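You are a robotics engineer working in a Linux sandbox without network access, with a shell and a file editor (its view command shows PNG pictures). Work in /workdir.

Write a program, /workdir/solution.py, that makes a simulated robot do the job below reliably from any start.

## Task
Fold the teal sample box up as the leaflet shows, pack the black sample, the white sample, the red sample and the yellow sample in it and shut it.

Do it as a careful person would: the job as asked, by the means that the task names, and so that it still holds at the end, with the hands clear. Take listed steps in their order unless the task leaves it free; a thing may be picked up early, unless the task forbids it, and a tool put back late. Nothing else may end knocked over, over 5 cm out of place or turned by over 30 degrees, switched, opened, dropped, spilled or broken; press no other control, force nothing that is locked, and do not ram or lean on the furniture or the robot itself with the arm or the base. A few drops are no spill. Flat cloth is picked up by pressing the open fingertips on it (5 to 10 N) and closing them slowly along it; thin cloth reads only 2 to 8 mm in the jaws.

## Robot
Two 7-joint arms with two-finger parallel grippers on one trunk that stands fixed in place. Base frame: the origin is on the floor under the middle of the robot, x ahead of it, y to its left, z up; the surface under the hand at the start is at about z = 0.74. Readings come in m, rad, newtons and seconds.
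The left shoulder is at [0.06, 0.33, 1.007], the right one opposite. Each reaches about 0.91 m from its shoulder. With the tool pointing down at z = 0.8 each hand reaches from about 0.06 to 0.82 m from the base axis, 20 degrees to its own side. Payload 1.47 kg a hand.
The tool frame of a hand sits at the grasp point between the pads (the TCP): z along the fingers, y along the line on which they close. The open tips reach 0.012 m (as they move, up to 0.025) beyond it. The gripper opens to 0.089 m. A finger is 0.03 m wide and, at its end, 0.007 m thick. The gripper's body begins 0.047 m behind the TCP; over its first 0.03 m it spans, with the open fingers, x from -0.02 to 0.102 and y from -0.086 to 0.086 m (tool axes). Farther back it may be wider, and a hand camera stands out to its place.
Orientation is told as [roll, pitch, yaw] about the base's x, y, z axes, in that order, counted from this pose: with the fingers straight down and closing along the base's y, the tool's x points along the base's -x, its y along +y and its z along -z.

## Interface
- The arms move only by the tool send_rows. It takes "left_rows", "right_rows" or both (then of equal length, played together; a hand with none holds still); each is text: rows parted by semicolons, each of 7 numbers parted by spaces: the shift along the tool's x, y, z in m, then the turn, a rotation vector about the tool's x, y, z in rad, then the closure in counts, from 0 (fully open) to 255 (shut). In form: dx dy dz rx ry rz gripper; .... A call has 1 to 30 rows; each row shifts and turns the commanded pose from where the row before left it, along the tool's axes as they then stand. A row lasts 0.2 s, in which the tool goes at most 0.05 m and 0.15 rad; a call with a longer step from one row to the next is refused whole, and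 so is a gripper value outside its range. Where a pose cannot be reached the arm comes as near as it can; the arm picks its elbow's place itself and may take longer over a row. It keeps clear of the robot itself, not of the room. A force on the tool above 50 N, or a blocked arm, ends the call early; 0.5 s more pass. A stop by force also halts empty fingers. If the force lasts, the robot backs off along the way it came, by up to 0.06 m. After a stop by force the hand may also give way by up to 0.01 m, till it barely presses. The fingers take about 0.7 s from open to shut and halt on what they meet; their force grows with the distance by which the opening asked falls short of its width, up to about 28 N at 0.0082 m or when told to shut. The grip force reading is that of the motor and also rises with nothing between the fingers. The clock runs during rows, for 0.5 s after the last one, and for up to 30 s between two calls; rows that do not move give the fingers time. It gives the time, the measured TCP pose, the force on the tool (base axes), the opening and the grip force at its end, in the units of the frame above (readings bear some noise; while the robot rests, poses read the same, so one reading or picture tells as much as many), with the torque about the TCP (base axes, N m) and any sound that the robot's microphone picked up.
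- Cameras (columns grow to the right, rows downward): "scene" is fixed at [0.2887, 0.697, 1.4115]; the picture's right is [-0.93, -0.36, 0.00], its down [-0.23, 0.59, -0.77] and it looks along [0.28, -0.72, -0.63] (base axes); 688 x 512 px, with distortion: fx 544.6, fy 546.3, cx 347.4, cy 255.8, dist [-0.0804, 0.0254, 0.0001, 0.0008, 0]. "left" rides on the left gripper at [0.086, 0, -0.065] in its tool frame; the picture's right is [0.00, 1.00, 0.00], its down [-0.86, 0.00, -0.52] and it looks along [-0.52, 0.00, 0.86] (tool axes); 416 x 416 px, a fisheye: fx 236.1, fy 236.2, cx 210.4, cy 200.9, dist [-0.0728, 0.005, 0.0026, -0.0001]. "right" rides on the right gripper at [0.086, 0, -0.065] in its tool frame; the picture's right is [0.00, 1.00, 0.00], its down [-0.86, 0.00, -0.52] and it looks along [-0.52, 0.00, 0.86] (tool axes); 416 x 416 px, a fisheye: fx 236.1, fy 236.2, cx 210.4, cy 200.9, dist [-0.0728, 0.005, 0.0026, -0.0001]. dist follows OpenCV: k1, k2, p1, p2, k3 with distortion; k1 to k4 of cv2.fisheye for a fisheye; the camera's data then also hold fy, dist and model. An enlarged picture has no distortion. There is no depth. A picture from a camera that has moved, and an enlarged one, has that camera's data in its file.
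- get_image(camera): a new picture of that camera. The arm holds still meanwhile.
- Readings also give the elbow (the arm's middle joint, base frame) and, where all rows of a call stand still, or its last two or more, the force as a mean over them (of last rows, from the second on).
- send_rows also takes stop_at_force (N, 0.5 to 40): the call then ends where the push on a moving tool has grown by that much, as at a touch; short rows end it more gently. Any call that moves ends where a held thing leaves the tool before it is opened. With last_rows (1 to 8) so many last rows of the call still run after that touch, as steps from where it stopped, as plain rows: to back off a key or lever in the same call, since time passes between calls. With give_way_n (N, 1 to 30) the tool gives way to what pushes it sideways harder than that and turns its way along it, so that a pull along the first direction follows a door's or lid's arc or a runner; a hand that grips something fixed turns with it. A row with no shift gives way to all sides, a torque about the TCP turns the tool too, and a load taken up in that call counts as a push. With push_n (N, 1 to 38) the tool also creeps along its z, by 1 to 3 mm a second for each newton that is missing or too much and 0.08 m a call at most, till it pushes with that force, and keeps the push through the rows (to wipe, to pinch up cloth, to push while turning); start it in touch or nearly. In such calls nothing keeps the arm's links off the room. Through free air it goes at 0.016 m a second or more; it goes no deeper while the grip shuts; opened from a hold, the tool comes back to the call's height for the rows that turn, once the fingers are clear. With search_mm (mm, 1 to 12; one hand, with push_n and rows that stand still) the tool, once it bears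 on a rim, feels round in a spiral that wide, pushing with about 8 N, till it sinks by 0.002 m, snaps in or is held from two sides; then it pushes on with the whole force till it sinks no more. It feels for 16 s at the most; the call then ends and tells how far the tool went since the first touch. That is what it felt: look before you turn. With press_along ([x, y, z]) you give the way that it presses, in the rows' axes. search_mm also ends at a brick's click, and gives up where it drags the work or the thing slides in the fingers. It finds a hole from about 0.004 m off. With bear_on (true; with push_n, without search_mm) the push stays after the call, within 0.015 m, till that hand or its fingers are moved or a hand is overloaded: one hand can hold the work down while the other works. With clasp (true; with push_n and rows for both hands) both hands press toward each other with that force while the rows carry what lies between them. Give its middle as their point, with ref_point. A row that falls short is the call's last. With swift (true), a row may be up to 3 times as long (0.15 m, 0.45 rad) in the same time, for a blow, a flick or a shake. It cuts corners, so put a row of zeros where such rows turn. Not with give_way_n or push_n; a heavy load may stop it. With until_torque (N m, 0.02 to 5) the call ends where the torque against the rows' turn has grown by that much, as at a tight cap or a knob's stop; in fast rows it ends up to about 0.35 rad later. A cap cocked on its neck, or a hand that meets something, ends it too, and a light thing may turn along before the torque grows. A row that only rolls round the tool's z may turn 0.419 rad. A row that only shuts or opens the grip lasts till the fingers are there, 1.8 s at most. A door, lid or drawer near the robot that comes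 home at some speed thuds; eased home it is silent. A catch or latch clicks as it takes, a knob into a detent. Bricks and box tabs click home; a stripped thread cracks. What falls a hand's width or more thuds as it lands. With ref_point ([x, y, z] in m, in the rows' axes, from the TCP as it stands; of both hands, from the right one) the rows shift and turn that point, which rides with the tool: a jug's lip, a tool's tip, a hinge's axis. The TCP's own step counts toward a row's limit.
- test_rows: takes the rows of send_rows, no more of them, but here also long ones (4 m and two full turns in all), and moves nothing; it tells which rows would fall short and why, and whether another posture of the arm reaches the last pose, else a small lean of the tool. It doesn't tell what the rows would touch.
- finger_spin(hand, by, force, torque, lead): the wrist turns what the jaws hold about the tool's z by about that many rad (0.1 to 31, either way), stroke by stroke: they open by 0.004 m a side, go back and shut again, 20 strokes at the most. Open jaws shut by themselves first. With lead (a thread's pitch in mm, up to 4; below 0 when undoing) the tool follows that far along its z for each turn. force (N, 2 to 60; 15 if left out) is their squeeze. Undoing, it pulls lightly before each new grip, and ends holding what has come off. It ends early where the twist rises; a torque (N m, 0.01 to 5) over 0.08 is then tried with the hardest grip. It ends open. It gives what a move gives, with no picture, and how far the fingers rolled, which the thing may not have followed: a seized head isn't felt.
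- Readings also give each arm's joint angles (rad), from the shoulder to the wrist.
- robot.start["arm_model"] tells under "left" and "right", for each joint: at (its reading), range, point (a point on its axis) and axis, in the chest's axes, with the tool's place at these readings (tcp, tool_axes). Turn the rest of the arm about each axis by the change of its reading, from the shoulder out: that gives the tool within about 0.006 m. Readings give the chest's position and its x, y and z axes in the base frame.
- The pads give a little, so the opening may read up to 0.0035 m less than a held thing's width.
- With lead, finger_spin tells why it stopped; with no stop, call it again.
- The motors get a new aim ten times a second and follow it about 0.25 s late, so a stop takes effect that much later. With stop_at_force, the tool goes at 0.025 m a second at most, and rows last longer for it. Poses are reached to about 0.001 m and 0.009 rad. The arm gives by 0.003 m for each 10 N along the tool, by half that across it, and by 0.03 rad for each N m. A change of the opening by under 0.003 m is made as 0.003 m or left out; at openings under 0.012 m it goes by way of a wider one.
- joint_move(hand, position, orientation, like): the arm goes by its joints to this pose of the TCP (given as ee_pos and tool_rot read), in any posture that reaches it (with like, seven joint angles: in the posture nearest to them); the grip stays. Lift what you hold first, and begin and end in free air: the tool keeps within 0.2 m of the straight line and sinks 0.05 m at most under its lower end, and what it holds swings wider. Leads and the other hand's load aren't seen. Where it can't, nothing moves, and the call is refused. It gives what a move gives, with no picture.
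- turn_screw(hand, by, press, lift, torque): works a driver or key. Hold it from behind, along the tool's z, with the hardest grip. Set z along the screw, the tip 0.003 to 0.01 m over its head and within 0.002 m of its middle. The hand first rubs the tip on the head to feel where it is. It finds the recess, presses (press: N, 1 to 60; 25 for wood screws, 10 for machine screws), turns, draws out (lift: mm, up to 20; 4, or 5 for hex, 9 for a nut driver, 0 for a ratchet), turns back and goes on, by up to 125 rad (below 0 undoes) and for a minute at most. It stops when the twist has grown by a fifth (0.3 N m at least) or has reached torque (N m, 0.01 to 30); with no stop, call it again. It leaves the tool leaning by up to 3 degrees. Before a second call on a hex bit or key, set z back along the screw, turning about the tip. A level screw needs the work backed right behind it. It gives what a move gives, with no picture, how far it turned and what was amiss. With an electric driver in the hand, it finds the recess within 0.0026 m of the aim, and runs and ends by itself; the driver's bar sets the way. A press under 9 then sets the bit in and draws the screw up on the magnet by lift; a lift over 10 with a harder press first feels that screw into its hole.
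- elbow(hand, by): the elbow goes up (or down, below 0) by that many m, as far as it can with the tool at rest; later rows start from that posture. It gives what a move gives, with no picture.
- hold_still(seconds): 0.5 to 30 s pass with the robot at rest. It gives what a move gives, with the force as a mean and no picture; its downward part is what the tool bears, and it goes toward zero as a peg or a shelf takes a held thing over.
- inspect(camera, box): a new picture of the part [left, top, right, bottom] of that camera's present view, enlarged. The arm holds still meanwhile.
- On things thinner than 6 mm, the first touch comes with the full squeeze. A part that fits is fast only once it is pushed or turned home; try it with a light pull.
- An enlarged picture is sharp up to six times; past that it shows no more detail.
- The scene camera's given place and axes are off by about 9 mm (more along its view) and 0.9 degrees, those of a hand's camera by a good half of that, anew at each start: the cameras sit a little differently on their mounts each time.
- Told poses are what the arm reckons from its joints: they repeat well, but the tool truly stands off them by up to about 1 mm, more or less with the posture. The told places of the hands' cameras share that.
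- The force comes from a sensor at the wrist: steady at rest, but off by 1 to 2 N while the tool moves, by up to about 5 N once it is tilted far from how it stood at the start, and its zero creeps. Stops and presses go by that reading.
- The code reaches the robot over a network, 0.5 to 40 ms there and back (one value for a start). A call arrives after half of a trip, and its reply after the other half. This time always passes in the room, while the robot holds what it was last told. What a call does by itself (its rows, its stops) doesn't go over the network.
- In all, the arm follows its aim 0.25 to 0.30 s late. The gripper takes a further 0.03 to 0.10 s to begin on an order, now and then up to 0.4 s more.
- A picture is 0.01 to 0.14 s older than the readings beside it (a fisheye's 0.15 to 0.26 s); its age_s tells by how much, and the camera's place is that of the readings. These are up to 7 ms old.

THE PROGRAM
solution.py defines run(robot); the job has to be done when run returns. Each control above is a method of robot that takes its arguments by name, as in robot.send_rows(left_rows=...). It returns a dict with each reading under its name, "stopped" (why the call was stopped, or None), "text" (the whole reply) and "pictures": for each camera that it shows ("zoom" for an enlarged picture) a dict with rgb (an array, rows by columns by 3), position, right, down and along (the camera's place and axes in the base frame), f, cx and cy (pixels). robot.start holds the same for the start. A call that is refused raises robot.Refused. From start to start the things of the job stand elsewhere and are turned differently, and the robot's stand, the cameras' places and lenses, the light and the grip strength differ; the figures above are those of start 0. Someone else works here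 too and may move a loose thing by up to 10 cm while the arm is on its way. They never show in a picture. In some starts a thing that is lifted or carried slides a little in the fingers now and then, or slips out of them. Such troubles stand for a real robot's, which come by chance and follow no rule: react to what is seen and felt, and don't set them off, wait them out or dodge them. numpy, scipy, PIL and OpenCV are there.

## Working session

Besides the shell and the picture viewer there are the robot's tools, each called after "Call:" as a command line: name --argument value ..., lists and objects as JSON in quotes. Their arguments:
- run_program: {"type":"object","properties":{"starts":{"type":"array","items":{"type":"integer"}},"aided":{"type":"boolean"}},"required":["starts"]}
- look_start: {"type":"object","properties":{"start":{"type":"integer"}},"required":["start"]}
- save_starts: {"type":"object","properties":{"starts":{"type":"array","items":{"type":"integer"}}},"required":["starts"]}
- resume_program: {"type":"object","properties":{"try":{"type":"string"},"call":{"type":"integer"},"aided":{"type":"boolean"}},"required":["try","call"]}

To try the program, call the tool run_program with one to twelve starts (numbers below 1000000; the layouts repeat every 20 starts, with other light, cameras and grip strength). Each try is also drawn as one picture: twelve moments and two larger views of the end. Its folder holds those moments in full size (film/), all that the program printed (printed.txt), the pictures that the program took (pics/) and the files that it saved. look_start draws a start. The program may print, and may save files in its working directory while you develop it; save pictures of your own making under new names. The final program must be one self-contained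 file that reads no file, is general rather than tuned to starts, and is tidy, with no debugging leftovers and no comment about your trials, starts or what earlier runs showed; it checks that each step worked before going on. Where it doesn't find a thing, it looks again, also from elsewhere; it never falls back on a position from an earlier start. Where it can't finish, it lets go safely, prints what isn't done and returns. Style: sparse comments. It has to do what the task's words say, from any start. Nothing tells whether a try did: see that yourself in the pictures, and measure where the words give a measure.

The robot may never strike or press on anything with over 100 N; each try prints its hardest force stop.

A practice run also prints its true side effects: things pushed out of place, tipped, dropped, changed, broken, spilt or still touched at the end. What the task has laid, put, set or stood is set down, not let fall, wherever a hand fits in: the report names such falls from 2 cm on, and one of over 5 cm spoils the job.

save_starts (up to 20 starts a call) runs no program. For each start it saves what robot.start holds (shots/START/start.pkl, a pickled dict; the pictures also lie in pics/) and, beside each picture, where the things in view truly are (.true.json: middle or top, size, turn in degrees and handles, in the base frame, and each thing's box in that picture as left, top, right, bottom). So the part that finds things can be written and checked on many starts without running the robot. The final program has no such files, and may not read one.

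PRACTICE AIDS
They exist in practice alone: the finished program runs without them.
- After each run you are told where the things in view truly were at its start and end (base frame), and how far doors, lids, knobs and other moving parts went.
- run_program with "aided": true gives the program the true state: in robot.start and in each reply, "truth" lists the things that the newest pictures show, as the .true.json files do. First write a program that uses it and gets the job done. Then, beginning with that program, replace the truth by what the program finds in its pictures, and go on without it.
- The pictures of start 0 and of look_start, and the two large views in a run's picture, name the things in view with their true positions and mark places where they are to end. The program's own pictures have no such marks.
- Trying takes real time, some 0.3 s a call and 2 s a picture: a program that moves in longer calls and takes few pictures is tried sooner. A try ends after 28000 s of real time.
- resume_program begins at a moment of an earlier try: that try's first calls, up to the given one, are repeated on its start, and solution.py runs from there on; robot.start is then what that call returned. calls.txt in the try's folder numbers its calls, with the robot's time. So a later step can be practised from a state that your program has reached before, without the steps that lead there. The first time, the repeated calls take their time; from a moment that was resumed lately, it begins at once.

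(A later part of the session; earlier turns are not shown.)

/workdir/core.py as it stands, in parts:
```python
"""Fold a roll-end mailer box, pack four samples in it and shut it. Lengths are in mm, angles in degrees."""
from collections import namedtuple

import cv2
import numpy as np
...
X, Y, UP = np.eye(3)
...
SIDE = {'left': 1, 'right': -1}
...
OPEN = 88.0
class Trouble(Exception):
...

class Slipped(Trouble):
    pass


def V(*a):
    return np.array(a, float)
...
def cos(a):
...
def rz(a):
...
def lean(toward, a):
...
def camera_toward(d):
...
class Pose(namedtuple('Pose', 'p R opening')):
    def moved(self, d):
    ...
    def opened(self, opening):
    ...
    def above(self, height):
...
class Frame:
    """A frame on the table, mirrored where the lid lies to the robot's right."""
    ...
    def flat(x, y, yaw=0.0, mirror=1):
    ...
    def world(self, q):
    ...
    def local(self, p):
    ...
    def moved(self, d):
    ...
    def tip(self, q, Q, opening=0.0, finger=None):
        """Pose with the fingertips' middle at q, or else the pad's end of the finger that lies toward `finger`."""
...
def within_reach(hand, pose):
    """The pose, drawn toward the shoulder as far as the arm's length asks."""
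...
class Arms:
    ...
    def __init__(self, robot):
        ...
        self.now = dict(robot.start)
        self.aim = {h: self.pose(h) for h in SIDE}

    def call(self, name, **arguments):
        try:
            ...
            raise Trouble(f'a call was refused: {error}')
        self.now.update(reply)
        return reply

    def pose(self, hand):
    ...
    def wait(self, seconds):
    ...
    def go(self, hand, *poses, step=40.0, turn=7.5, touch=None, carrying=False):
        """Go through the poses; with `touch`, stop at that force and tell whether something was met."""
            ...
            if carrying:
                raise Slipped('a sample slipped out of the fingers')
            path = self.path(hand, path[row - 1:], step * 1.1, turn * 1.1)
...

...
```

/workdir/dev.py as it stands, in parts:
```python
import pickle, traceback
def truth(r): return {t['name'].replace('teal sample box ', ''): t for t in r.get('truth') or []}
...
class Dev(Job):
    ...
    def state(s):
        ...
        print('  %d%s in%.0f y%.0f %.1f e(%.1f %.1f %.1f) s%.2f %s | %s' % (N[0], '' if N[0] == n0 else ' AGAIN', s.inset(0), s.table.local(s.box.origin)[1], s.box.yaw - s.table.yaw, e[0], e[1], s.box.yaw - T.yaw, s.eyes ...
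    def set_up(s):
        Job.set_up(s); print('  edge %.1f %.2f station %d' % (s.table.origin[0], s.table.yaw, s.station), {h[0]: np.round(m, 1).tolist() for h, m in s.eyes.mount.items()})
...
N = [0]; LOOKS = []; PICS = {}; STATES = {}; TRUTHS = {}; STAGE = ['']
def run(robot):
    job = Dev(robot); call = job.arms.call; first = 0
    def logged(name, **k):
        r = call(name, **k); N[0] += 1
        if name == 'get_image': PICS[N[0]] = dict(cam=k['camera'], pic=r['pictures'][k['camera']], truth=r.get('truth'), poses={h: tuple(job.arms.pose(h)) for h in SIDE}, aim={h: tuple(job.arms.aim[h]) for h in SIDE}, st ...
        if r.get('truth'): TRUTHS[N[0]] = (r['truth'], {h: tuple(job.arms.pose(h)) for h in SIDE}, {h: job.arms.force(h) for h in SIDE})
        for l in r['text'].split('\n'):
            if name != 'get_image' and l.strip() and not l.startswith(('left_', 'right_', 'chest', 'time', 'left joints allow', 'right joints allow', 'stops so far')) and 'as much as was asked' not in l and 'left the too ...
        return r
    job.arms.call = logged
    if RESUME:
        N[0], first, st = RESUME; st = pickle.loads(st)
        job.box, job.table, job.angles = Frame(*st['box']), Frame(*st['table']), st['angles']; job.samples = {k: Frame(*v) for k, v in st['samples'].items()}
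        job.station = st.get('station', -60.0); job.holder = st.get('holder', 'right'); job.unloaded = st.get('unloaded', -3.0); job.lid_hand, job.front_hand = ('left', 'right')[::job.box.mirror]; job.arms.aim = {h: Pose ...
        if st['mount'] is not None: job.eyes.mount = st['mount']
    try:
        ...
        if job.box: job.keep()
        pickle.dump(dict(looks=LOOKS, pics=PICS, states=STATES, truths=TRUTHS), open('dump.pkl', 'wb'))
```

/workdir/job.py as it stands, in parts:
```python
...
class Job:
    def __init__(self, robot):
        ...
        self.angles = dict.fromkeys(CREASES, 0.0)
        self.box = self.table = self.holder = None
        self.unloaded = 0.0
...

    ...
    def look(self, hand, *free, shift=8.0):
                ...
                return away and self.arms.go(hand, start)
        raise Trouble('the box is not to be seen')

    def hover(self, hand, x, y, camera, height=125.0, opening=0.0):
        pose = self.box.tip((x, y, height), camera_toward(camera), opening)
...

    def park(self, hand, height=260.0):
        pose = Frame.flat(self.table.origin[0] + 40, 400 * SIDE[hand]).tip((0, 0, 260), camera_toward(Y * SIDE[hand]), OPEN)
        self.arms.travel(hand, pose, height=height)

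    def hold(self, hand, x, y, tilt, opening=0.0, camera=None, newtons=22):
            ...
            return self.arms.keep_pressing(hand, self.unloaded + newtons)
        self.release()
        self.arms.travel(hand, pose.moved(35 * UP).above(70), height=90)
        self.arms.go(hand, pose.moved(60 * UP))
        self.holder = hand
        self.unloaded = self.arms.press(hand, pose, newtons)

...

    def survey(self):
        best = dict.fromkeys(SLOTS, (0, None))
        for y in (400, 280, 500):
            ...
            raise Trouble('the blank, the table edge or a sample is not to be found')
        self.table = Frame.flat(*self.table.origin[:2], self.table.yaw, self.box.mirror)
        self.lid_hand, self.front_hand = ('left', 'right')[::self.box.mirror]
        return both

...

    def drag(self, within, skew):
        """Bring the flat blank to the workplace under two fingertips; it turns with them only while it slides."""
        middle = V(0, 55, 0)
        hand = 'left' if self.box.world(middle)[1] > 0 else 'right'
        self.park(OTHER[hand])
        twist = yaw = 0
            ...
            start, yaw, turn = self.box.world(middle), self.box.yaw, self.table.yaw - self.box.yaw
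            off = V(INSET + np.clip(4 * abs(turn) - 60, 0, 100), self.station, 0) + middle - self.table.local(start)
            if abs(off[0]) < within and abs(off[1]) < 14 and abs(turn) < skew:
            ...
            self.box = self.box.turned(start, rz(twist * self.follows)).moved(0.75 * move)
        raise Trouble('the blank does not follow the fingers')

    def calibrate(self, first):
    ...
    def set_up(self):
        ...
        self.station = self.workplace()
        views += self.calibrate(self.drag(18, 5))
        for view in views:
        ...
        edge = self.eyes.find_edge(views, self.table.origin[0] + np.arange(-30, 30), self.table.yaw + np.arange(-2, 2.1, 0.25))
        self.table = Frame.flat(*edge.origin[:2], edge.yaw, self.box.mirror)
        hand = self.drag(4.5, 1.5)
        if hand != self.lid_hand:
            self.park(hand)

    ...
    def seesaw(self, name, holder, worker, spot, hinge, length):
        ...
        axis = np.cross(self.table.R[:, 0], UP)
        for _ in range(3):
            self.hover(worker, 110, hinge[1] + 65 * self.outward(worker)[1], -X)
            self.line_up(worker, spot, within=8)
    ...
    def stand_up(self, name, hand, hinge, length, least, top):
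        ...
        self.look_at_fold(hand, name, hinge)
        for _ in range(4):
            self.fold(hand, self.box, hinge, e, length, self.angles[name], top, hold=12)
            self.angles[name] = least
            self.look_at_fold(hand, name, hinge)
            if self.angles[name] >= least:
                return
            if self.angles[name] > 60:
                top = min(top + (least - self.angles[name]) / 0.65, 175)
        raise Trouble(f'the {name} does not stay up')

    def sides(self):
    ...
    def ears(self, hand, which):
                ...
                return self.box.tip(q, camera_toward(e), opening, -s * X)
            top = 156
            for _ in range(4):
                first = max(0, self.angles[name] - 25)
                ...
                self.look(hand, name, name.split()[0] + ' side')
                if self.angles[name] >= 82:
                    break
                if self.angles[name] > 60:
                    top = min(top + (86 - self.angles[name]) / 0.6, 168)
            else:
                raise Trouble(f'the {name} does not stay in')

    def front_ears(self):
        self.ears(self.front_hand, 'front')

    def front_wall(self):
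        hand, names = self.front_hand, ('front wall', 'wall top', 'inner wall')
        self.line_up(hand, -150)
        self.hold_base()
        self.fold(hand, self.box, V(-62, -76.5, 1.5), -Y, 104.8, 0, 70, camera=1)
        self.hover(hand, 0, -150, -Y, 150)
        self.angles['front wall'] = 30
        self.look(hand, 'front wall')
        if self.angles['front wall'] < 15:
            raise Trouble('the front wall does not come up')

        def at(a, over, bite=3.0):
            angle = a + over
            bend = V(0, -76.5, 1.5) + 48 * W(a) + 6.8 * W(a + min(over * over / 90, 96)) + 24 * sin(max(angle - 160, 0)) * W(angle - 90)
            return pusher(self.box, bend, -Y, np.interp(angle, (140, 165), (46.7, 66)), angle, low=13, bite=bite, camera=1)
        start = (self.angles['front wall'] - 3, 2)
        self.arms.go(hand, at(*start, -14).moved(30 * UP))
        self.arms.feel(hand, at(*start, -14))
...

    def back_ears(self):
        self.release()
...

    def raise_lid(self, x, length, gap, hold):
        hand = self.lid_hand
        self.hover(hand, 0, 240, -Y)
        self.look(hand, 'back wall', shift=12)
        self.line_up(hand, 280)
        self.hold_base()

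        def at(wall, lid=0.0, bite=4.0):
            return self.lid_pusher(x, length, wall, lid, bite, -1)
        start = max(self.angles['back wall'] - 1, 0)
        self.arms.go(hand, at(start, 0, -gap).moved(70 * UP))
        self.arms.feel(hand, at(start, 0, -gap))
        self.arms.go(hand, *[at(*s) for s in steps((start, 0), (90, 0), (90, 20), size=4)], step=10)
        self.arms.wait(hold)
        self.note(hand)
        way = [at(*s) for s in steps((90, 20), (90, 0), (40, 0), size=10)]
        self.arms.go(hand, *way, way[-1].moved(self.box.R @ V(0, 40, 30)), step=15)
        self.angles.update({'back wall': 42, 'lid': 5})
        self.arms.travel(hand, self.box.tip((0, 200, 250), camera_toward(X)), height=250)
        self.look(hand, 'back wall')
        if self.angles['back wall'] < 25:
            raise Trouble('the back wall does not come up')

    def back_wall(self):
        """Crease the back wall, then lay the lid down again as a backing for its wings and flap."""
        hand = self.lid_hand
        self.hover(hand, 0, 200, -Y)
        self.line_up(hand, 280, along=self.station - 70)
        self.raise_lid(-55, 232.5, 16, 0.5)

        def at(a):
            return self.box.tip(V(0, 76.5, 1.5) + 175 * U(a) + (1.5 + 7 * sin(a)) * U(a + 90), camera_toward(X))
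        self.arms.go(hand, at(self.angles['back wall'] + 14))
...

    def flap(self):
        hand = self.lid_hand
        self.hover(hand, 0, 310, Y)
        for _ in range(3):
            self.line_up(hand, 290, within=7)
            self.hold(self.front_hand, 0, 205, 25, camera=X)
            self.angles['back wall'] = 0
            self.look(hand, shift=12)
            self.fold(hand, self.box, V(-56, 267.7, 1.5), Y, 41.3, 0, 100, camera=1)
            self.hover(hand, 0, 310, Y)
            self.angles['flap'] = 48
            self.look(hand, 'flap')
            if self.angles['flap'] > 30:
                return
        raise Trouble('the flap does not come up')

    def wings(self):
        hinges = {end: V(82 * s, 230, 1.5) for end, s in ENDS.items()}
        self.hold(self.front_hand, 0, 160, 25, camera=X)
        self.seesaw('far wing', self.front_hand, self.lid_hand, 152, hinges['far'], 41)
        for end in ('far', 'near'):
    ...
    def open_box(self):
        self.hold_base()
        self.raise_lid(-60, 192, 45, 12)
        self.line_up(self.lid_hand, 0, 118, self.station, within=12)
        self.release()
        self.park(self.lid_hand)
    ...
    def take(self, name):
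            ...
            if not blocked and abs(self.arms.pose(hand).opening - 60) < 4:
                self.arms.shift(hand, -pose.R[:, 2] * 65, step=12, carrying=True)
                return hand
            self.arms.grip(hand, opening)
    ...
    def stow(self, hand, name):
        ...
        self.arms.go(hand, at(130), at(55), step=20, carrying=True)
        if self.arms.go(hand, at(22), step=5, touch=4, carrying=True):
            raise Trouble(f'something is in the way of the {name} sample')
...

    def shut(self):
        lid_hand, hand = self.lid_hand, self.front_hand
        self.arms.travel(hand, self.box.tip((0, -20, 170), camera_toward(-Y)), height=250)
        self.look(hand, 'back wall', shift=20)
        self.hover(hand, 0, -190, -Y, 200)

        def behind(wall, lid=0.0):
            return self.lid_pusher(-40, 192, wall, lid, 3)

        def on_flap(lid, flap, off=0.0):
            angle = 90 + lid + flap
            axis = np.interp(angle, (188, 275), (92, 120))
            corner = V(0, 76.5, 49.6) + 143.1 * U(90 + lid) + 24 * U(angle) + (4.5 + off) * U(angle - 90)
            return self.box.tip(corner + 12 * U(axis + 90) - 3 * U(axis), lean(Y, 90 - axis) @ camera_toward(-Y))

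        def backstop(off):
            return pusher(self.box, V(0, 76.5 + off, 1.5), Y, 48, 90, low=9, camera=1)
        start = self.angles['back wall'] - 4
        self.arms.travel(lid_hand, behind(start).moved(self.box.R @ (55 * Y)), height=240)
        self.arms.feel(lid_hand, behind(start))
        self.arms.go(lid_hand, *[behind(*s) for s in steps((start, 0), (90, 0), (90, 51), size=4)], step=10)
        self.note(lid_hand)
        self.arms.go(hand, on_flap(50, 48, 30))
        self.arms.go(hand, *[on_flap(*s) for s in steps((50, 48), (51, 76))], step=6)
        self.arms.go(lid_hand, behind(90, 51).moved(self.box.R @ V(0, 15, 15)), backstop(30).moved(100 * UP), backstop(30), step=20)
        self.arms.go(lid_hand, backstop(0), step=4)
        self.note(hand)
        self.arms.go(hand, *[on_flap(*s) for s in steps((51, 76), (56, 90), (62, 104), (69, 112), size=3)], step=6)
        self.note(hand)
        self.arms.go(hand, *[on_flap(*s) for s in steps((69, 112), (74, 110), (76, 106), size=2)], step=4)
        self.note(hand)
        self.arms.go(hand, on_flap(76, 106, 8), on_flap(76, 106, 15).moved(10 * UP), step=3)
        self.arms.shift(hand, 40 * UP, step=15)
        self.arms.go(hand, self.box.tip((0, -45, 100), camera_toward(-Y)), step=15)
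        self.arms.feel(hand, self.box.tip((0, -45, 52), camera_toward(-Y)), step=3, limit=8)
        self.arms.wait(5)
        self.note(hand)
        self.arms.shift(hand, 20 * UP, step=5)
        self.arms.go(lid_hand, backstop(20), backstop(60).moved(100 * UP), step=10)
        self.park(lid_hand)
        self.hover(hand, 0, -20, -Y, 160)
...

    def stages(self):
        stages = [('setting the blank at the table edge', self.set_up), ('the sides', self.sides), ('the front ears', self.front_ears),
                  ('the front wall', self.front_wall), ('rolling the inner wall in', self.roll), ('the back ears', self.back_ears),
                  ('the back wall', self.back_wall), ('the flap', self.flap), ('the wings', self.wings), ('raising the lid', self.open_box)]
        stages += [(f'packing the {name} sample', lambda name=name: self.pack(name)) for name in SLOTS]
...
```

```bash
cd /workdir && python3 - <<'EOF'
def sub(s,a,b,n=1):
    assert s.count(a)>=1,(a,s.count(a))
    assert n==0 or s.count(a)==n,(a,s.count(a))
    return s.replace(a,b)
def between(s,a,b,new):
    i=s.index(a); j=s.index(b,i); return s[:i]+new+s[j:]
c=open('core.py').read()
c=sub(c,"class Slipped(Trouble):\n    pass\n\n\n","")
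c=sub(c,"raise Slipped(","raise Trouble(")
c=sub(c,"        self.aim = {h: self.pose(h) for h in SIDE}\n","        self.aim = {h: self.pose(h) for h in SIDE}\n        self.clicks = 0\n")
c=sub(c,"        self.now.update(reply)\n","        self.now.update(reply)\n        self.clicks += reply['text'].count('click')\n")
open('core.py','w').write(c)

s=open('job.py').read()
s=sub(s,"self.box = self.table = self.holder = None","self.box = self.table = self.holder = self.carried = None")
s=sub(s,"    def hover(self, hand, x, y,",'''    def till(self, name, least, tries=3):
        """Repeat a step till this crease stands at the angle."""
        for _ in range(tries):
            if self.angles[name] >= least:
                return
            yield
        if self.angles[name] < least:
            raise Trouble(f'the {name} does not stay folded')

    def hover(self, hand, x, y,''')
s=sub(s,"    def park(self, hand, height=260.0):","    def park(self, hand):")
s=sub(s,"self.arms.travel(hand, pose, height=height)","self.arms.travel(hand, pose, height=260)")
s=sub(s,'''    def drag(self, within, skew):
        """Bring the flat blank to the workplace under two fingertips; it turns with them only while it slides."""
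        middle = V(0, 55, 0)
        hand = 'left' if self.box.world(middle)[1] > 0 else 'right'
''','''    def drag(self, middle, along, within, skew):
        """Lay the card along the table's edge under two fingertips; it turns with them only while it slides."""
        hand = 'left' if self.box.world(middle)[1] > 0 else 'right'
        self.release()
''')
s=sub(s,"0, 100), self.station, 0) + middle","0, 100), along, 0) + middle")
s=sub(s,"raise Trouble('the blank does not follow the fingers')\n",'''raise Trouble('the card does not follow the fingers')

    def straighten(self, along):
        if abs(self.table.yaw - self.box.yaw) > 3.5 or abs(self.table.local(self.box.origin)[1] - along) > 40:
            self.park(self.drag(np.clip(30 - self.inset(0), 0, 40) * X, along, 8, 1.5))
''')
s=sub(s,"self.calibrate(self.drag(18, 5))","self.calibrate(self.drag(55 * Y, self.station, 18, 5))")
s=sub(s,'''        self.table = Frame.flat(*edge.origin[:2], edge.yaw, self.box.mirror)
        hand = self.drag(4.5, 1.5)
''','''        self.lay_table(edge or self.table)
        hand = self.drag(55 * Y, self.station, 4.5, 1.5)
''')
s=sub(s,'''        self.table = Frame.flat(*self.table.origin[:2], self.table.yaw, self.box.mirror)
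        self.lid_hand''','''        self.lay_table(self.table)
        self.lid_hand''')
s=sub(s,"    def survey(self):\n",'''    def lay_table(self, edge):
        self.table = Frame.flat(*edge.origin[:2], edge.yaw, self.box.mirror)

    def survey(self):
        self.box = self.table = None
''')
s=sub(s,'''        for _ in range(3):
            self.hover(worker, 110''','''        for _ in self.till(name, 24):
            self.hover(worker, 110''')
s=sub(s,'''            self.release()
            if self.angles[name] > 24:
                return
        raise Trouble(f'the {name} does not come up')
''','''            self.release()
''')
s=sub(s,'''        for _ in range(4):
            self.fold(hand, self.box, hinge, e, length''','''        for _ in self.till(name, least, 4):
            self.fold(hand, self.box, hinge, e, length''')
s=sub(s,'''            if self.angles[name] >= least:
                return
            if self.angles[name] > 60:
                top = min(top + (least - self.angles[name]) / 0.65, 175)
        raise Trouble(f'the {name} does not stay up')
''','''            if self.angles[name] > 60:
                top = min(top + (least + 1 - self.angles[name]) / 0.65, 175)
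''')
s=sub(s,'''            top = 156
            for _ in range(4):''','''            top = 156
            for _ in self.till(name, 82, 4):''')
s=sub(s,'''                if self.angles[name] >= 82:
                    break
''','')
s=sub(s,'''            else:
                raise Trouble(f'the {name} does not stay in')
''','')
s=between(s,"    def front_wall(self):","        def at(a, over, bite",'''    def front_wall(self):
        hand = self.front_hand
        for _ in self.till('front wall', 15):
            self.straighten(self.station)
            self.hover(hand, 0, -150, -Y, 150)
            self.line_up(hand, -150)
            self.hold_base()
            self.fold(hand, self.box, V(-62, -76.5, 1.5), -Y, 104.8, self.angles['front wall'], 70, camera=1)
            self.hover(hand, 0, -150, -Y, 150)
            self.angles['front wall'] = 30
            self.look(hand, 'front wall')

    def wall_top(self):
        """Push the front wall upright and go on over it, which starts the crease at its top."""
        hand = self.front_hand

''')
s=between(s,"        start = (self.angles['front wall'] - 3, 2)","    def back_ears(self):",'''        for _ in self.till('wall top', 30):
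            self.hold_base()
            start = (self.angles['front wall'] - 3, 2)
            self.hover(hand, 0, -150, -Y, 150)
            self.arms.go(hand, at(*start, -14).moved(30 * UP))
            self.arms.feel(hand, at(*start, -14))
            self.arms.go(hand, *[at(*s) for s in steps(start, (70, 12), (90, 15), (90, 50), (89, 80), (90, 104))], step=5)
            self.note(hand)
            way = [at(*s) for s in steps((90, 104), (80, 85), (60, 65), (42, 45), size=8)]
            self.arms.go(hand, *way, way[-1].moved(self.box.R @ V(0, -10, 50)), step=8)
            self.hover(hand, 0, -130, X, 160, 62)
            self.angles.update({'front wall': 45, 'wall top': 48, 'inner wall': 2})
            self.look(hand, 'front wall', 'wall top')

    def astride(self, angle, tilt, depth):
        """One finger outside the upright front wall, the other against the inner wall, which hangs at this angle."""
        q = V(0, -76.5, 49.5) + 6.8 * W(185) + depth * W(angle) + 1.5 * W(angle - 90)
        opening = (q[1] + 78) / cos(tilt) if tilt > 0 else (q - V(0, -78, 50)) @ U(tilt)
        return self.box.tip(q, lean(-Y, tilt) @ camera_toward(X), opening, Y)

    def pinch(self):
        """Squeeze and rock the inner wall flat against the front wall; tell whether it went home."""
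        hand = self.front_hand
        self.arms.grip(hand, 0)
        for _ in range(3):
            self.note(hand)
            if self.arms.pose(hand).opening > 11.5:
                self.arms.go(hand, *[self.astride(270, tilt, 41).opened(0) for tilt in (-6, 4)], turn=2)
        home = self.arms.pose(hand).opening < 11.5
        self.arms.grip(hand, 30 if home else 55)
        self.arms.shift(hand, 70 * UP, step=10)
        return home

    def roll(self):
        """Bring the inner wall over and down between the fingers."""
        hand = self.front_hand

        def over(a, bent):
            angle = a + bent
            tilt = np.interp(angle, (195, 262), (40, 0))
            q = V(0, -76.5, 1.5) + 48 * W(a) + 6.8 * W(a + min(bent, 90)) + 35 * W(angle) + 1.5 * W(angle - 90)
            q -= U(tilt) * np.interp(angle, (125, 155), (7, 0))
            opening = (q[1] + 78) / cos(tilt) + np.interp(angle, (180, 215), (6, 0)) if angle > 180 else 62
            return self.box.tip(q, lean(-Y, tilt) @ camera_toward(X), min(opening, 62), Y)
        for _ in self.till('front wall', 80):
            self.hold_base()
            self.hover(hand, 0, -130, X, 160, 62)
            start = (self.angles['front wall'] - 7, self.angles['wall top'] + 1)
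            clear = over(*start).moved(self.box.R @ (-20 * Y))
            self.arms.go(hand, clear.moved(40 * UP))
            self.arms.feel(hand, clear)
            self.arms.go(hand, *[over(*s) for s in steps(start, (55, 58), (75, 70), (90, 85), (90, 120), size=4)], step=4)
            self.note(hand)
            self.arms.go(hand, *[self.astride(*s) for s in ((225, 15, 37), (235, 2, 40), (245, -8, 42))], step=2, turn=3)
            self.note(hand)
            for s in ((252, -7, 42), (258, -4, 42), (264, -1, 41), (270, 2, 41)):
                self.arms.go(hand, self.astride(*s), step=1.5, turn=1)
            self.note(hand)
            if self.pinch():
                self.angles.update({name: 90.0 for name in CREASES if name.endswith(('side', 'front ear', 'front wall', 'top', 'inner wall'))})
                self.hover(hand, 0, -71, X)
                self.look(hand, 'front wall')
            else:
                self.hover(hand, 0, -130, X, 160, 62)
                self.look(hand, 'front wall', 'wall top', 'inner wall')
        self.lock()

    def lock(self):
        """Press on the rolled wall till both tabs have clicked into the base."""
        hand = self.front_hand
        for x in (0, 35, -15):
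            self.hover(hand, x, -72, X)
            seat = self.box.tip((x, -72, 52), camera_toward(X))
            self.arms.go(hand, seat.moved(25 * UP))
            self.arms.press(hand, seat, 20)
            self.arms.shift(hand, 30 * UP, step=10)
            self.hover(hand, 0, -71, X)
            self.look(hand, 'front wall')
            if self.angles['front wall'] < 85:
                raise Trouble('the front wall is not locked')
            if self.arms.clicks >= 2:
                break
            around = self.astride(270, 0, 41).opened(34)
            self.arms.go(hand, around.moved(55 * UP))
            self.arms.feel(hand, around)
            self.pinch()
        self.angles.update({'wall top': 90.0, 'inner wall': 90.0})

''')
s=between(s,"    def raise_lid(self","        def at(a):\n            return self.box.tip(V(0, 76.5, 1.5) + 175",'''    def raise_lid(self, x, length, gap, hold):
        hand = self.lid_hand

        def at(wall, lid=0.0, bite=4.0):
            return self.lid_pusher(x, length, wall, lid, bite, -1)
        for _ in self.till('back wall', 25):
            self.straighten(self.station - 70)
            self.hover(hand, 0, 240, -Y)
            self.look(hand, 'back wall', shift=12)
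            self.line_up(hand, 280)
            self.hold_base()
            start = max(self.angles['back wall'] - 1, 0)
            self.arms.go(hand, at(start, 0, -gap).moved(70 * UP))
            self.arms.feel(hand, at(start, 0, -gap))
            self.arms.go(hand, *[at(*s) for s in steps((start, 0), (90, 0), (90, 20), size=4)], step=10)
            self.arms.wait(hold)
            self.note(hand)
            way = [at(*s) for s in steps((90, 20), (90, 0), (40, 0), size=10)]
            self.arms.go(hand, *way, way[-1].moved(self.box.R @ V(0, 40, 30)), step=15)
            self.angles.update({'back wall': 42, 'lid': 5})
            self.arms.travel(hand, self.box.tip((0, 200, 250), camera_toward(X)), height=250)
            self.look(hand, 'back wall')

    def back_wall(self):
        """Crease the back wall, then lay the lid down again as a backing for its wings and flap."""
        hand = self.lid_hand
        self.raise_lid(-55, 232.5, 16, 0.5)
        self.hold_base()
        self.arms.travel(hand, self.box.tip((0, 200, 250), camera_toward(X)), height=250)

''')
s=between(s,"    def flap(self):","    def wings(self):",'''    def flap(self):
        hand = self.lid_hand
        for _ in self.till('flap', 30):
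            self.straighten(self.station - 70)
            self.hover(hand, 0, 310, Y)
            self.line_up(hand, 290, within=7)
            self.hold(self.front_hand, 0, 205, 25, camera=X)
            self.angles['back wall'] = 0
            self.look(hand, shift=12)
            self.fold(hand, self.box, V(-56, 267.7, 1.5), Y, 41.3, self.angles['flap'], 100, camera=1)
            self.hover(hand, 0, 310, Y)
            self.angles['flap'] = 48
            self.look(hand, 'flap')

''')
s=sub(s,'''        self.hold(self.front_hand, 0, 160, 25, camera=X)
        self.seesaw(''','''        self.straighten(self.station - 70)
        self.hold(self.front_hand, 0, 160, 25, camera=X)
        self.seesaw(''')
s=sub(s,'''        self.raise_lid(-60, 192, 45, 12)
''','''        self.raise_lid(-60, 192, 45, 12)
        self.arms.travel(self.lid_hand, self.box.tip((0, 200, 250), camera_toward(X)), height=250)
''')
s=sub(s,'''                self.arms.shift(hand, -pose.R[:, 2] * 65, step=12, carrying=True)
''','''                self.carried = name, hand, pose.opened(GRIP)
                self.arms.shift(hand, -pose.R[:, 2] * 65, step=12, carrying=True)
''')
s=between(s,"        if self.arms.go(hand, at(22), step=5","    def shut(self):",'''        if not self.arms.go(hand, at(22), step=5, touch=4, carrying=True):
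            self.arms.go(hand, at(-3), step=2, touch=2, carrying=True)
        self.note(hand, round(self.arms.pose(hand).p[2] - at(0).p[2], 1))
        if self.arms.pose(hand).p[2] > at(13).p[2] or self.arms.pose(hand).opening < 56:
            raise Trouble(f'the {name} sample does not reach its place')
        self.arms.grip(hand, 66)
        self.carried = None
        self.samples[name] = Frame(self.box.world((*SLOTS[name], 21)), rz(self.box.yaw))
        self.arms.shift(hand, 60 * UP, step=10)
        self.arms.shift(hand, 70 * UP)

    def pack(self, name):
        hand = self.take(name)
        self.stow(hand, name)
        lying = self.eyes.lying_sample(self.eyes.view(hand), self.samples[name].origin)
        self.note(hand, lying and np.round(self.box.local(lying.origin)))
        if lying and self.box.local(lying.origin)[2] > 36:
            raise Trouble(f'the {name} sample does not lie flat in the box')
        self.park(hand)

''')
s=between(s,"    def shut(self):","        def behind(wall",'''    def tuck(self):
        """One hand brings the lid over; the other takes it by the flap and leads the flap and the wings inside."""
        lid_hand, hand = self.lid_hand, self.front_hand
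        self.arms.travel(hand, self.box.tip((0, -190, 200), camera_toward(-Y)), height=170)

''')
s=between(s,"        self.arms.go(hand, self.box.tip((0, -45, 100), camera_toward(-Y)), step=15)","    def stages(self):",'''
    def shut(self):
        hand = self.front_hand
        self.arms.travel(hand, self.box.tip((0, -20, 170 if self.angles['lid'] < 25 else 250), camera_toward(-Y)), height=250)
        self.look(hand, 'back wall', shift=20)
        if self.angles['lid'] < 70:
            self.tuck()
        self.arms.go(hand, self.box.tip((0, -45, 100), camera_toward(-Y)), step=15)
        self.arms.feel(hand, self.box.tip((0, -45, 52), camera_toward(-Y)), step=3, limit=8)
        self.arms.wait(5)
        self.note(hand)
        self.arms.shift(hand, 20 * UP, step=5)
        self.arms.shift(self.lid_hand, self.box.R @ V(0, 20, 0), step=10)
        self.park(self.lid_hand)
        self.hover(hand, 0, -20, -Y, 160)
        tucked = {'lid': 91, 'flap': 88, 'near wing': 95, 'far wing': 95}
        self.angles.update({'back wall': 88, **tucked})
        self.look(hand, *tucked)
        if self.angles['back wall'] + self.angles['lid'] < 174 or min(self.angles[name] for name in tucked) < 50:
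            raise Trouble('the lid does not stay shut')
        self.park(hand)

    def let_go(self):
        """Put back a sample that is still held, and take both hands out of the work."""
        if self.carried:
            (name, hand, taken), self.carried = self.carried, None
            self.arms.grip(hand, GRIP)
            if self.arms.pose(hand).opening > 56:
                self.arms.travel(hand, taken.moved(25 * UP), height=230)
                self.arms.go(hand, taken, step=2, touch=2)
            else:
                self.samples[name] = Frame(V(*self.arms.pose(hand).p[:2], SAMPLE_TOP), np.eye(3))
            self.arms.grip(hand, 69)
        for hand in sorted(SIDE, key=lambda hand: hand == self.holder):
            self.arms.go(hand, within_reach(hand, self.arms.aim[hand].above(130)), step=10)
            if self.table:
                self.park(hand)
        self.holder = None

    def recover(self):
        self.let_go()
        if self.eyes.mount:
            self.arms.travel(self.front_hand, self.box.tip((0, 40, 260), camera_toward(X), OPEN), height=260)
            self.look(self.front_hand, *CREASES[1:], shift=40)
            self.park(self.front_hand)

''')
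s=sub(s,"('the front wall', self.front_wall), ('rolling the inner wall in', self.roll), ('the back ears', self.back_ears),\n                  ('the back wall', self.back_wall), ('the flap', self.flap), ('the wings', self.wings), ('raising the lid', self.open_box)]",
"('the front wall', self.front_wall), ('the wall top', self.wall_top), ('rolling the inner wall in', self.roll),\n                  ('the back ears', self.back_ears), ('the back wall', self.back_wall), ('the flap', self.flap),\n                  ('the wings', self.wings), ('raising the lid', self.open_box)]")
s=s.rstrip('\n')+'''

    def attempt(self, name, stage):
        for left in (2, 1, 0):
            try:
                return stage()
            except Trouble as trouble:
                if not left:
                    raise
                print(f'Trying {name} again: {trouble}.')
                self.recover()
'''
open('job.py','w').write(s)
open('main.py','w').write('''

def run(robot):
    job = Job(robot)
    stages = job.stages()
    for done, (name, stage) in enumerate(stages):
        try:
            job.attempt(name, stage)
        except Trouble as trouble:
            print(f'Stopped: {trouble}. Not done: {", ".join(name for name, _ in stages[done:])}.')
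            with suppress(Trouble):
                job.let_go()
            return
    print('The box is folded, packed and shut.')
''')
c=open('core.py').read()
c=sub(c,"from collections import namedtuple\n","from collections import namedtuple\nfrom contextlib import suppress\n")
open('core.py','w').write(c)
d=open('dev.py').read()
d=sub(d,"            stage()\n","            job.attempt(name, stage)\n")
d=sub(d,"    def set_up(s):","    def recover(s):\n        print('  RECOVER', N[0], [f.name for f in traceback.extract_tb(sys.exc_info()[2])][1:], s.state() if s.box else ''); Job.recover(s)\n    def set_up(s):")
d=sub(d,"import pickle, traceback","import pickle, traceback, sys")
d=sub(d,"job.station = st.get(","job.arms.clicks = 2 * (first > 5); job.station = st.get(")
open('dev.py','w').write(d)
EOF
python3 mk.py dev; python3 -m pyflakes solution.py 2>&1 | head; grep -n "def tuck" -A48 job.py | tail -32
```

```text
python3.13: No module named pyflakes
636-        self.arms.travel(lid_hand, behind(start).moved(self.box.R @ (55 * Y)), height=240)
637-        self.arms.feel(lid_hand, behind(start))
638-        self.arms.go(lid_hand, *[behind(*s) for s in steps((start, 0), (90, 0), (90, 51), size=4)], step=10)
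639-        self.note(lid_hand)
640-        self.arms.go(hand, on_flap(50, 48, 30))
641-        self.arms.go(hand, *[on_flap(*s) for s in steps((50, 48), (51, 76))], step=6)
642-        self.arms.go(lid_hand, behind(90, 51).moved(self.box.R @ V(0, 15, 15)), backstop(30).moved(100 * UP), backstop(30), step=20)
643-        self.arms.go(lid_hand, backstop(0), step=4)
644-        self.note(hand)
645-        self.arms.go(hand, *[on_flap(*s) for s in steps((51, 76), (56, 90), (62, 104), (69, 112), size=3)], step=6)
646-        self.note(hand)
647-        self.arms.go(hand, *[on_flap(*s) for s in steps((69, 112), (74, 110), (76, 106), size=2)], step=4)
648-        self.note(hand)
649-        self.arms.go(hand, on_flap(76, 106, 8), on_flap(76, 106, 15).moved(10 * UP), step=3)
650-        self.arms.shift(hand, 40 * UP, step=15)
651-
652-    def shut(self):
653-        hand = self.front_hand
654-        self.arms.travel(hand, self.box.tip((0, -20, 170 if self.angles['lid'] < 25 else 250), camera_toward(-Y)), height=250)
655-        self.look(hand, 'back wall', shift=20)
656-        if self.angles['lid'] < 70:
657-            self.tuck()
658-        self.arms.go(hand, self.box.tip((0, -45, 100), camera_toward(-Y)), step=15)
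659-        self.arms.feel(hand, self.box.tip((0, -45, 52), camera_toward(-Y)), step=3, limit=8)
660-        self.arms.wait(5)
661-        self.note(hand)
662-        self.arms.shift(hand, 20 * UP, step=5)
663-        self.arms.shift(self.lid_hand, self.box.R @ V(0, 20, 0), step=10)
664-        self.park(self.lid_hand)
665-        self.hover(hand, 0, -20, -Y, 160)
666-        tucked = {'lid': 91, 'flap': 88, 'near wing': 95, 'far wing': 95}
667-        self.angles.update({'back wall': 88, **tucked})
```

```bash
cd /workdir && cat > ed.py <<'EOF'
def sub(s,a,b,n=1):
    assert s.count(a)>=1,(a,s.count(a))
    assert n==0 or s.count(a)==n,(a,s.count(a))
    return s.replace(a,b)
def between(s,a,b,new):
    i=s.index(a); j=s.index(b,i); return s[:i]+new+s[j:]
class F:
    def __init__(s,p): s.p=p; s.t=open(p).read()
    def sub(s,a,b,n=1): s.t=sub(s.t,a,b,n); return s
    def between(s,a,b,new): s.t=between(s.t,a,b,new); return s
    def __enter__(s): return s
    def __exit__(s,e,*a):
        if not e: open(s.p,'w').write(s.t)
EOF
python3 - <<'EOF'
from ed import *
with F('job.py') as f:
    f.sub('''            self.note(hand)
            if self.arms.pose(hand).opening > 11.5:
''','''            if self.arms.pose(hand).opening > 11.5:
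                self.note(hand)
''')
    f.sub('''            self.arms.grip(hand, 69)
        for hand in sorted(SIDE, key=lambda hand: hand == self.holder):
''','''        for hand in sorted(SIDE, key=lambda hand: hand == self.holder):
            if self.arms.pose(hand).opening > self.arms.aim[hand].opening + 4:
                self.arms.grip(hand, min(self.arms.pose(hand).opening + 9, OPEN))
''')
    f.sub("        if self.eyes.mount:\n            self.arms.travel(self.front_hand","        if self.box and self.eyes.mount:\n            self.arms.travel(self.front_hand")
with F('dev.py') as f:
    f.sub("        pickle.dump(dict(looks","        print('.\\n' * 1500)\n        pickle.dump(dict(looks") if 0 else None
EOF
python3 mk.py dev
```

```text
(no output)
```

Call:
run_program --starts '[29,32]' --aided true

```text
start 29: the program ran to its end; ended at 1202 s after 566 calls; force stops 0; side effects: none; picture: runs/050_start29/film.png
truly, at the start (base frame, m): teal sample box middle [0.616, 0.076, 0.741], turned 138.0 degrees; black sample middle [0.57, 0.374, 0.761], turned -38.0 degrees; teal sample box inside top [0.615, 0.074, 0.743], turned 138.0 degrees; white sample middle [0.629, 0.45, 0.761], turned -38.0 degrees; red sample middle [0.507, -0.409, 0.761], turned -58.0 degrees; yellow sample middle [0.589, -0.358, 0.761], turned -58.0 degrees; teal sample box lid flap middle [0.424, -0.138, 0.741], turned to 0.0 degrees (shut 90.0, open 0.0); teal sample box lid middle [0.485, -0.07, 0.741], turned to 0.0 degrees (shut 90.0, open 0.0); teal sample box left lid wing middle [0.558, -0.14, 0.741], turned to 0.0 degrees (shut 90.0, open 0.0); teal sample box right lid wing middle [0.408, -0.006, 0.741], turned to 0.0 degrees (shut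 90.0, open 0.0); teal sample box back wall middle [0.549, 0.001, 0.741], turned to -0.0 degrees (shut 90.0, open 0.0); teal sample box right back ear middle [0.467, 0.075, 0.741], turned to 0.0 degrees (shut 90.0, open 0.0); teal sample box right side middle [0.534, 0.15, 0.741], turned to 0.0 degrees (shut 90.0, open 0.0); teal sample box left back ear middle [0.631, -0.073, 0.741], turned to 0.0 degrees (shut 90.0, open 0.0); teal sample box right front ear middle [0.602, 0.226, 0.741], turned to -0.0 degrees (shut 90.0, open 0.0); parts board middle [0.548, -0.384, 0.746], turned -58.0 degrees
truly, at the end (base frame, m): parts board middle [0.548, -0.384, 0.746], turned -58.0 degrees; parts board middle [0.599, 0.412, 0.746], turned -38.0 degrees; teal sample box wall top middle [0.515, 0.135, 0.79], turned to 86.1 degrees (shut 90.0, open 0.0); teal sample box front wall middle [0.515, 0.139, 0.766], turned to 89.4 degrees (shut 90.0, open 0.0); teal sample box lid flap middle [0.516, 0.128, 0.771], turned to 88.8 degrees (shut 90.0, open 0.0); teal sample box inner wall middle [0.516, 0.132, 0.766], turned to 93.0 degrees (shut 90.0, open 0.0); teal sample box lid middle [0.517, 0.056, 0.79], turned to 91.0 degrees (shut 90.0, open 0.0); teal sample box right side middle [0.43, 0.06, 0.766], turned to 89.1 degrees (shut 90.0, open 0.0); teal sample box left side middle [0.604, 0.063, 0.766], turned to 89.3 degrees (shut 90.0, open 0.0)
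truly, parts that move: teal sample box lid flap turns from 90 (shut) to 0 (open) degrees: 0 at the start, 0 to 107.1 on the way, 88.8 at the end; teal sample box lid turns from 90 (shut) to 0 (open) degrees: 0 at the start, -0.1 to 91 on the way, 91 at the end; teal sample box left lid wing turns from 90 (shut) to 0 (open) degrees: 0 at the start, 0 to 160.4 on the way, 96 at the end; teal sample box right lid wing turns from 90 (shut) to 0 (open) degrees: 0 at the start, 0 to 156.7 on the way, 93.7 at the end; teal sample box back wall turns from 90 (shut) to 0 (open) degrees: -0 at the start, -0.1 to 90.5 on the way, 88.6 at the end; teal sample box right back ear turns from 90 (shut) to 0 (open) degrees: 0 at the start, -31.2 to 157 on the way, 89.5 at the end; teal sample box right side turns from 90 (shut) to 0 (open) degrees: 0 at the start, 0 to 147.4 on the way, 89.1 at the end; teal sample box left back ear turns from 90 (shut) to 0 (open) degrees: 0 at the start, -60.6 to 154.9 on the way, 89.5 at the end
t5 F[-1 -1  2] w0.0
  363 in43 y-127 -0.8 e(2.2 0.5 -0.4) s1.00 NW:93(-1) | NW=94 tilt5
[10] raising the lid @363
  376 in41 y-129 -0.7 e(0.7 -0.4 0.1) s0.91 BW:5(+99) | 
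  381 in38 y-129 -0.2 e(0.2 -1.2 -0.2) s0.97  | 
  387 in30 y-129 0.5 e(0.2 -1.5 0.2) s0.91  | 
  392 in26 y-129 0.8 e(-0.2 -1.7 0.0) s0.92  | 
  *399 L=20 F[ 1 -1  0] w0.0
  402 in25 y-128 0.8 e(-0.7 -0.2 0.1) s0.85 BW:45(+99) | 
  411 in54 y-104 1.2 e(-1.2 -0.4 0.1) s0.96  | 
  421 in89 y-79 0.9 e(-0.6 -0.3 -0.2) s0.92  | BW=40
  432 in118 y-60 1.4 e(-0.1 -0.3 0.3) s0.92  | 
  436 in116 y-59 1.1 e(-1.7 0.8 -0.4) s0.97 BW:39(-1) | 
[11] packing the black sample @437
  441 (4 calls) moved 6 e [-1.9 -0.9 -2. ] -2 1.7
  *444  F[ 0 -1  0] w60.4
Trying packing the black sample again: a sample slipped out of the fingers.
  RECOVER 445 ['<lambda>', 'pack', 'take', 'shift', 'go'] 
  452 in116 y-60 1.3 e(-1.0 -0.6 -0.1) s0.90 FW:86(+99) WT:26(-60) IW:0(+99) BW:34(-5) L:13(+6) F:48(-3) NS:91(+2) NW:92(-1) NFE:67(+99) NBE:86(-1) FS:89(-1) FW:95(-1) FFE:74(+99) FBE:87(+0) | L=7
  457 (4 calls) moved 5 e [-2.1  0.3 -1. ] 0 1.7
  *460  F[ 1 -1  1] w60.0
  467 AGAIN in114 y-62 1.3 e(-3.3 -2.5 -0.2) s0.86  | 
  *470  F[ 0 -1  1] w60.0 -1.5
   held 460:[ 1  0 14]/0
  *474  F[ 0 -1  0] w66.4 [37. 32. 23.]
[12] packing the white sample @475
  479 (4 calls) moved 11 e [-1.  -0.3  0. ] 0 1.3
  *482  F[ 0 -2  1] w60.0
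  486 in117 y-61 1.3 e(-0.8 -0.7 -0.1) s0.85  | 
  *489  F[ 0 -1  1] w60.0 1.2
   held 482:[ 1  0 17]/0 490:[ 1 -2 17]/0
  *493  F[ 0 -1  0] w66.4 [-41.  30.  23.]
[13] packing the red sample @494
  498 (4 calls) moved 11 e [0.2 0.3 0. ] 1 1.4
  *501  F[0 0 0] w60.0
  511 AGAIN in112 y-57 1.8 e(-4.7 2.9 0.3) s0.91  | 
  *514  F[ 1  0 -2] w60.0 1.3
   held 501:[-1  0 15]/0 503:[-2  1 15]/0 515:[-2  2 17]/0
  *518  F[ 1 -1  0] w66.4 [ 41. -24.  23.]
[14] packing the yellow sample @519
  523 (4 calls) moved 14 e [ 0.8  2.1 -1. ] 1 1.5
  *526  F[ 1 -1  0] w60.0
  534 AGAIN in114 y-62 1.0 e(-3.1 -1.6 -0.1) s0.81  | 
  *537  F[1 0 0] w60.0 0.8
   held 526:[ 2 -1 14]/0 528:[ 0  0 14]/0 537:[ 0  1 17]/0
  *541  F[1 0 0] w66.4 [-34. -23.  27.]
[15] shutting the lid @542
  544 in116 y-62 1.1 e(-1.3 -1.3 0.0) s0.81 BW:36(-4) | 
  *549 L=51 NBE=90 F[ 2 -1  1] w0.0
  *553 BW=90 L=53 F=70 FBE=90 F[-1  1  3] w0.0
  *554 L=73 F=107 F[-3  4  4] w0.0
  *555 L=79 F=102 F[-2  2  3] w0.0
  *560 L=90 F=90 F[ 0 -1  1] w0.0
  565 in116 y-63 0.7 e(-0.9 -1.4 -0.4) s0.79 L:91(+0) F:87(-2) NW:86(-7) FW:85(-11) | 
DONE 566

start 32: the program ran to its end; ended at 364 s after 174 calls; force stops 0; side effects: sample box is still touched; picture: runs/050_start32/film.png
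truly, at the start (base frame, m): teal sample box middle [0.43, -0.089, 0.741], turned 3.0 degrees; black sample middle [0.583, 0.238, 0.761], turned -8.0 degrees; teal sample box inside top [0.43, -0.088, 0.743], turned 3.0 degrees; white sample middle [0.596, 0.333, 0.761], turned -8.0 degrees; red sample middle [0.492, -0.441, 0.761], turned 83.0 degrees; yellow sample middle [0.397, -0.429, 0.761], turned 83.0 degrees; parts board middle [0.445, -0.435, 0.746], turned 83.0 degrees; teal sample box inner wall middle [0.44, -0.244, 0.741], turned to 0.0 degrees (shut 90.0, open 0.0); teal sample box wall top middle [0.438, -0.217, 0.741], turned to -0.0 degrees (shut 90.0, open 0.0); teal sample box lid middle [0.418, 0.107, 0.741], turned to 0.0 degrees (shut 90.0, open 0.0); teal sample box right lid wing middle [0.518, 0.116, 0.741], turned to 0.0 degrees (shut 90.0, open 0.0); teal sample box back wall middle [0.424, 0.011, 0.741], turned to -0.0 degrees (shut 90.0, open 0.0); teal sample box front wall middle [0.436, -0.19, 0.741], turned to -0.0 degrees (shut 90.0, open 0.0); teal sample box right front ear middle [0.547, -0.185, 0.741], turned to -0.0 degrees (shut 90.0, open 0.0); teal sample box right back ear middle [0.534, 0.017, 0.741], turned to 0.0 degrees (shut 90.0, open 0.0); teal sample box lid flap middle [0.413, 0.197, 0.741], turned to 0.0 degrees (shut 90.0, open 0.0)
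truly, at the end (base frame, m): teal sample box middle [0.343, -0.068, 0.741], turned -2.0 degrees; black sample middle [0.583, 0.238, 0.761], turned -8.0 degrees; teal sample box inside top [0.343, -0.066, 0.743], turned -2.0 degrees; white sample middle [0.596, 0.333, 0.761], turned -8.0 degrees; red sample middle [0.492, -0.441, 0.761], turned 83.0 degrees; yellow sample middle [0.397, -0.429, 0.761], turned 83.0 degrees; teal sample box back wall middle [0.347, 0.033, 0.741], turned to 0.0 degrees (shut 90.0, open 0.0); teal sample box left side middle [0.232, -0.064, 0.742], turned to 1.2 degrees (shut 90.0, open 0.0); teal sample box left front ear middle [0.228, -0.166, 0.742], turned to 0.8 degrees (shut 90.0, open 0.0); teal sample box right side middle [0.428, -0.072, 0.766], turned to 93.8 degrees (shut 90.0, open 0.0); teal sample box right back ear middle [0.448, 0.022, 0.767], turned to -38.4 degrees (shut 90.0, open 0.0); teal sample box left back ear middle [0.237, 0.037, 0.742], turned to 0.5 degrees (shut 90.0, open 0.0); teal sample box lid middle [0.351, 0.128, 0.742], turned to -0.0 degrees (shut 90.0, open 0.0); teal sample box front wall middle [0.339, -0.169, 0.742], turned to 0.0 degrees (shut 90.0, open 0.0); teal sample box left lid wing middle [0.251, 0.135, 0.742], turned to 1.4 degrees (shut 90.0, open 0.0); teal sample box right lid wing middle [0.451, 0.127, 0.742], turned to 0.0 degrees (shut 90.0, open 0.0)
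truly, parts that move: teal sample box inner wall turns from 90 (shut) to 0 (open) degrees: 0 at the start, 0 to 0 on the way, -0 at the end; teal sample box wall top turns from 90 (shut) to 0 (open) degrees: -0 at the start, -0 to -0 on the way, -0 at the end; teal sample box lid turns from 90 (shut) to 0 (open) degrees: 0 at the start, -0.1 to 1.9 on the way, -0 at the end; teal sample box right lid wing turns from 90 (shut) to 0 (open) degrees: 0 at the start, 0 to 0 on the way, 0 at the end; teal sample box back wall turns from 90 (shut) to 0 (open) degrees: -0 at the start, -0 to 3.5 on the way, 0 at the end; teal sample box front wall turns from 90 (shut) to 0 (open) degrees: -0 at the start, -0 to -0 on the way, 0 at the end; teal sample box right front ear turns from 90 (shut) to 0 (open) degrees: -0 at the start, -68.4 to -0 on the way, -38.4 at the end; teal sample box right back ear turns from 90 (shut) to 0 (open) degrees: 0 at the start, -68.4 to 0.1 on the way, -38.4 at the end
[0] setting the blank at the table edge @0
  edge 252.3 0.00 {'b': 11, 'w': 9, 'r': 7, 'y': 4}
  13 in174 y-87 3.9 e(-4.3 2.2 0.7) s0.99  | 
  26 in42 y-60 0.1 e(-2.4 1.3 0.1) s0.97  | 
  43 in48 y-61 -0.3 e(0.9 0.3 -0.3) s0.98  | 
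  57 in24 y-61 0.4 e(0.2 -0.1 0.1) s0.96  | 
  edge 249.4 0.00 station -60 {'l': [-0.3, 2.6, 5.0, -0.0, -0.8, 0.4], 'r': [0.3, -2.2, -8.5, 0.2, -0.1, 0.3]}
[1] the sides @58
  71 in23 y-60 0.3 e(-0.9 1.0 -0.1) s0.93 FS:-0(-0) | 
  *73 BW=4 NS=12 tilt4 F[-13   3  30] w88.0
  *76 L=2 NS=14 FS=85 tilt5 F[ 4  0 -2] w0.0
  80 in27 y-61 -0.4 e(-1.0 1.6 -0.1) s0.96 FS:39(-3) | BW=0 L=-0 NS=1 FS=41
  94 in28 y-61 -0.5 e(-0.6 1.2 -0.2) s0.99 FS:39(-2) | 
  *100 FS=158 FFE=-68 FBE=-68 F[6 0 6] w0.0
  103 in26 y-62 -1.7 e(-0.9 1.4 0.2) s0.94 FS:93(-1) FFE:-38(+0) FBE:-39(-0) | FS=94 FFE=-38 FBE=-38
  111 in65 y-64 -1.8 e(-1.1 1.1 -0.0) s0.91  | 
  118 in88 y-65 -1.9 e(-1.1 1.1 -0.0) s0.91  | 
  123 in93 y-67 -2.4 e(2.1 -0.4 -0.6) s0.99 NS:2(+1) | 
  NOTE[125] right hand out of reach, approached as far as the arm can: row 7 (row 7: the arm would meet the robot's body; short by 0.004 m and 0.0 rad)
Trying the sides again: the right hand cannot reach a pose.
  RECOVER 125 ['sides', 'stand_up', 'fold', 'feel', 'go'] 
  131 in91 y-63 -1.8 e(-0.4 1.8 -0.0) s0.83 FW:-1(-1) WT:2(+2) IW:-1(+99) BW:-3(-3) L:5(+5) F:-2(+99) NS:1(-1) NW:1(+99) NFE:0(-1) NBE:1(+0) FS:94(-0) FW:-1(+99) FFE:-38(+0) FBE:-40(-2) | 
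  145 in91 y-66 -2.0 e(-0.9 0.1 0.2) s0.95 FS:93(-1) FFE:-38(+0) FBE:-39(-0) | 
  148 in94 y-66 -2.3 e(0.7 0.5 -0.2) s0.99 NS:3(+1) | 
  NOTE[150] right hand out of reach, approached as far as the arm can: row 8 (row 8: the arm would meet the robot's body; short by 0.004 m and 0.0 rad)
Trying the sides again: the right hand cannot reach a pose.
  RECOVER 150 ['sides', 'stand_up', 'fold', 'feel', 'go'] 
  156 in92 y-65 -2.2 e(-0.1 1.6 -0.0) s0.78 FW:-2(-2) WT:0(+0) IW:2(+99) BW:-6(-6) L:8(+8) F:-1(+99) NS:1(+0) NW:5(+99) NFE:0(-0) NBE:1(+1) FS:94(+0) FW:8(+99) FFE:-38(+0) FBE:-14(+25) | 
  169 in92 y-67 -2.3 e(-0.6 0.4 -0.1) s0.93 FS:93(-0) FFE:-38(+0) FBE:-39(-0) | 
  172 in94 y-67 -2.5 e(0.6 0.2 -0.3) s0.99 NS:2(+1) | 
  NOTE[174] right hand out of reach, approached as far as the arm can: row 8 (row 8: the arm would meet the robot's body; short by 0.004 m and 0.0 rad)
TROUBLE 174 the right hand cannot reach a pose ['attempt', 'sides', 'stand_up', 'fold', 'feel', 'go']
```

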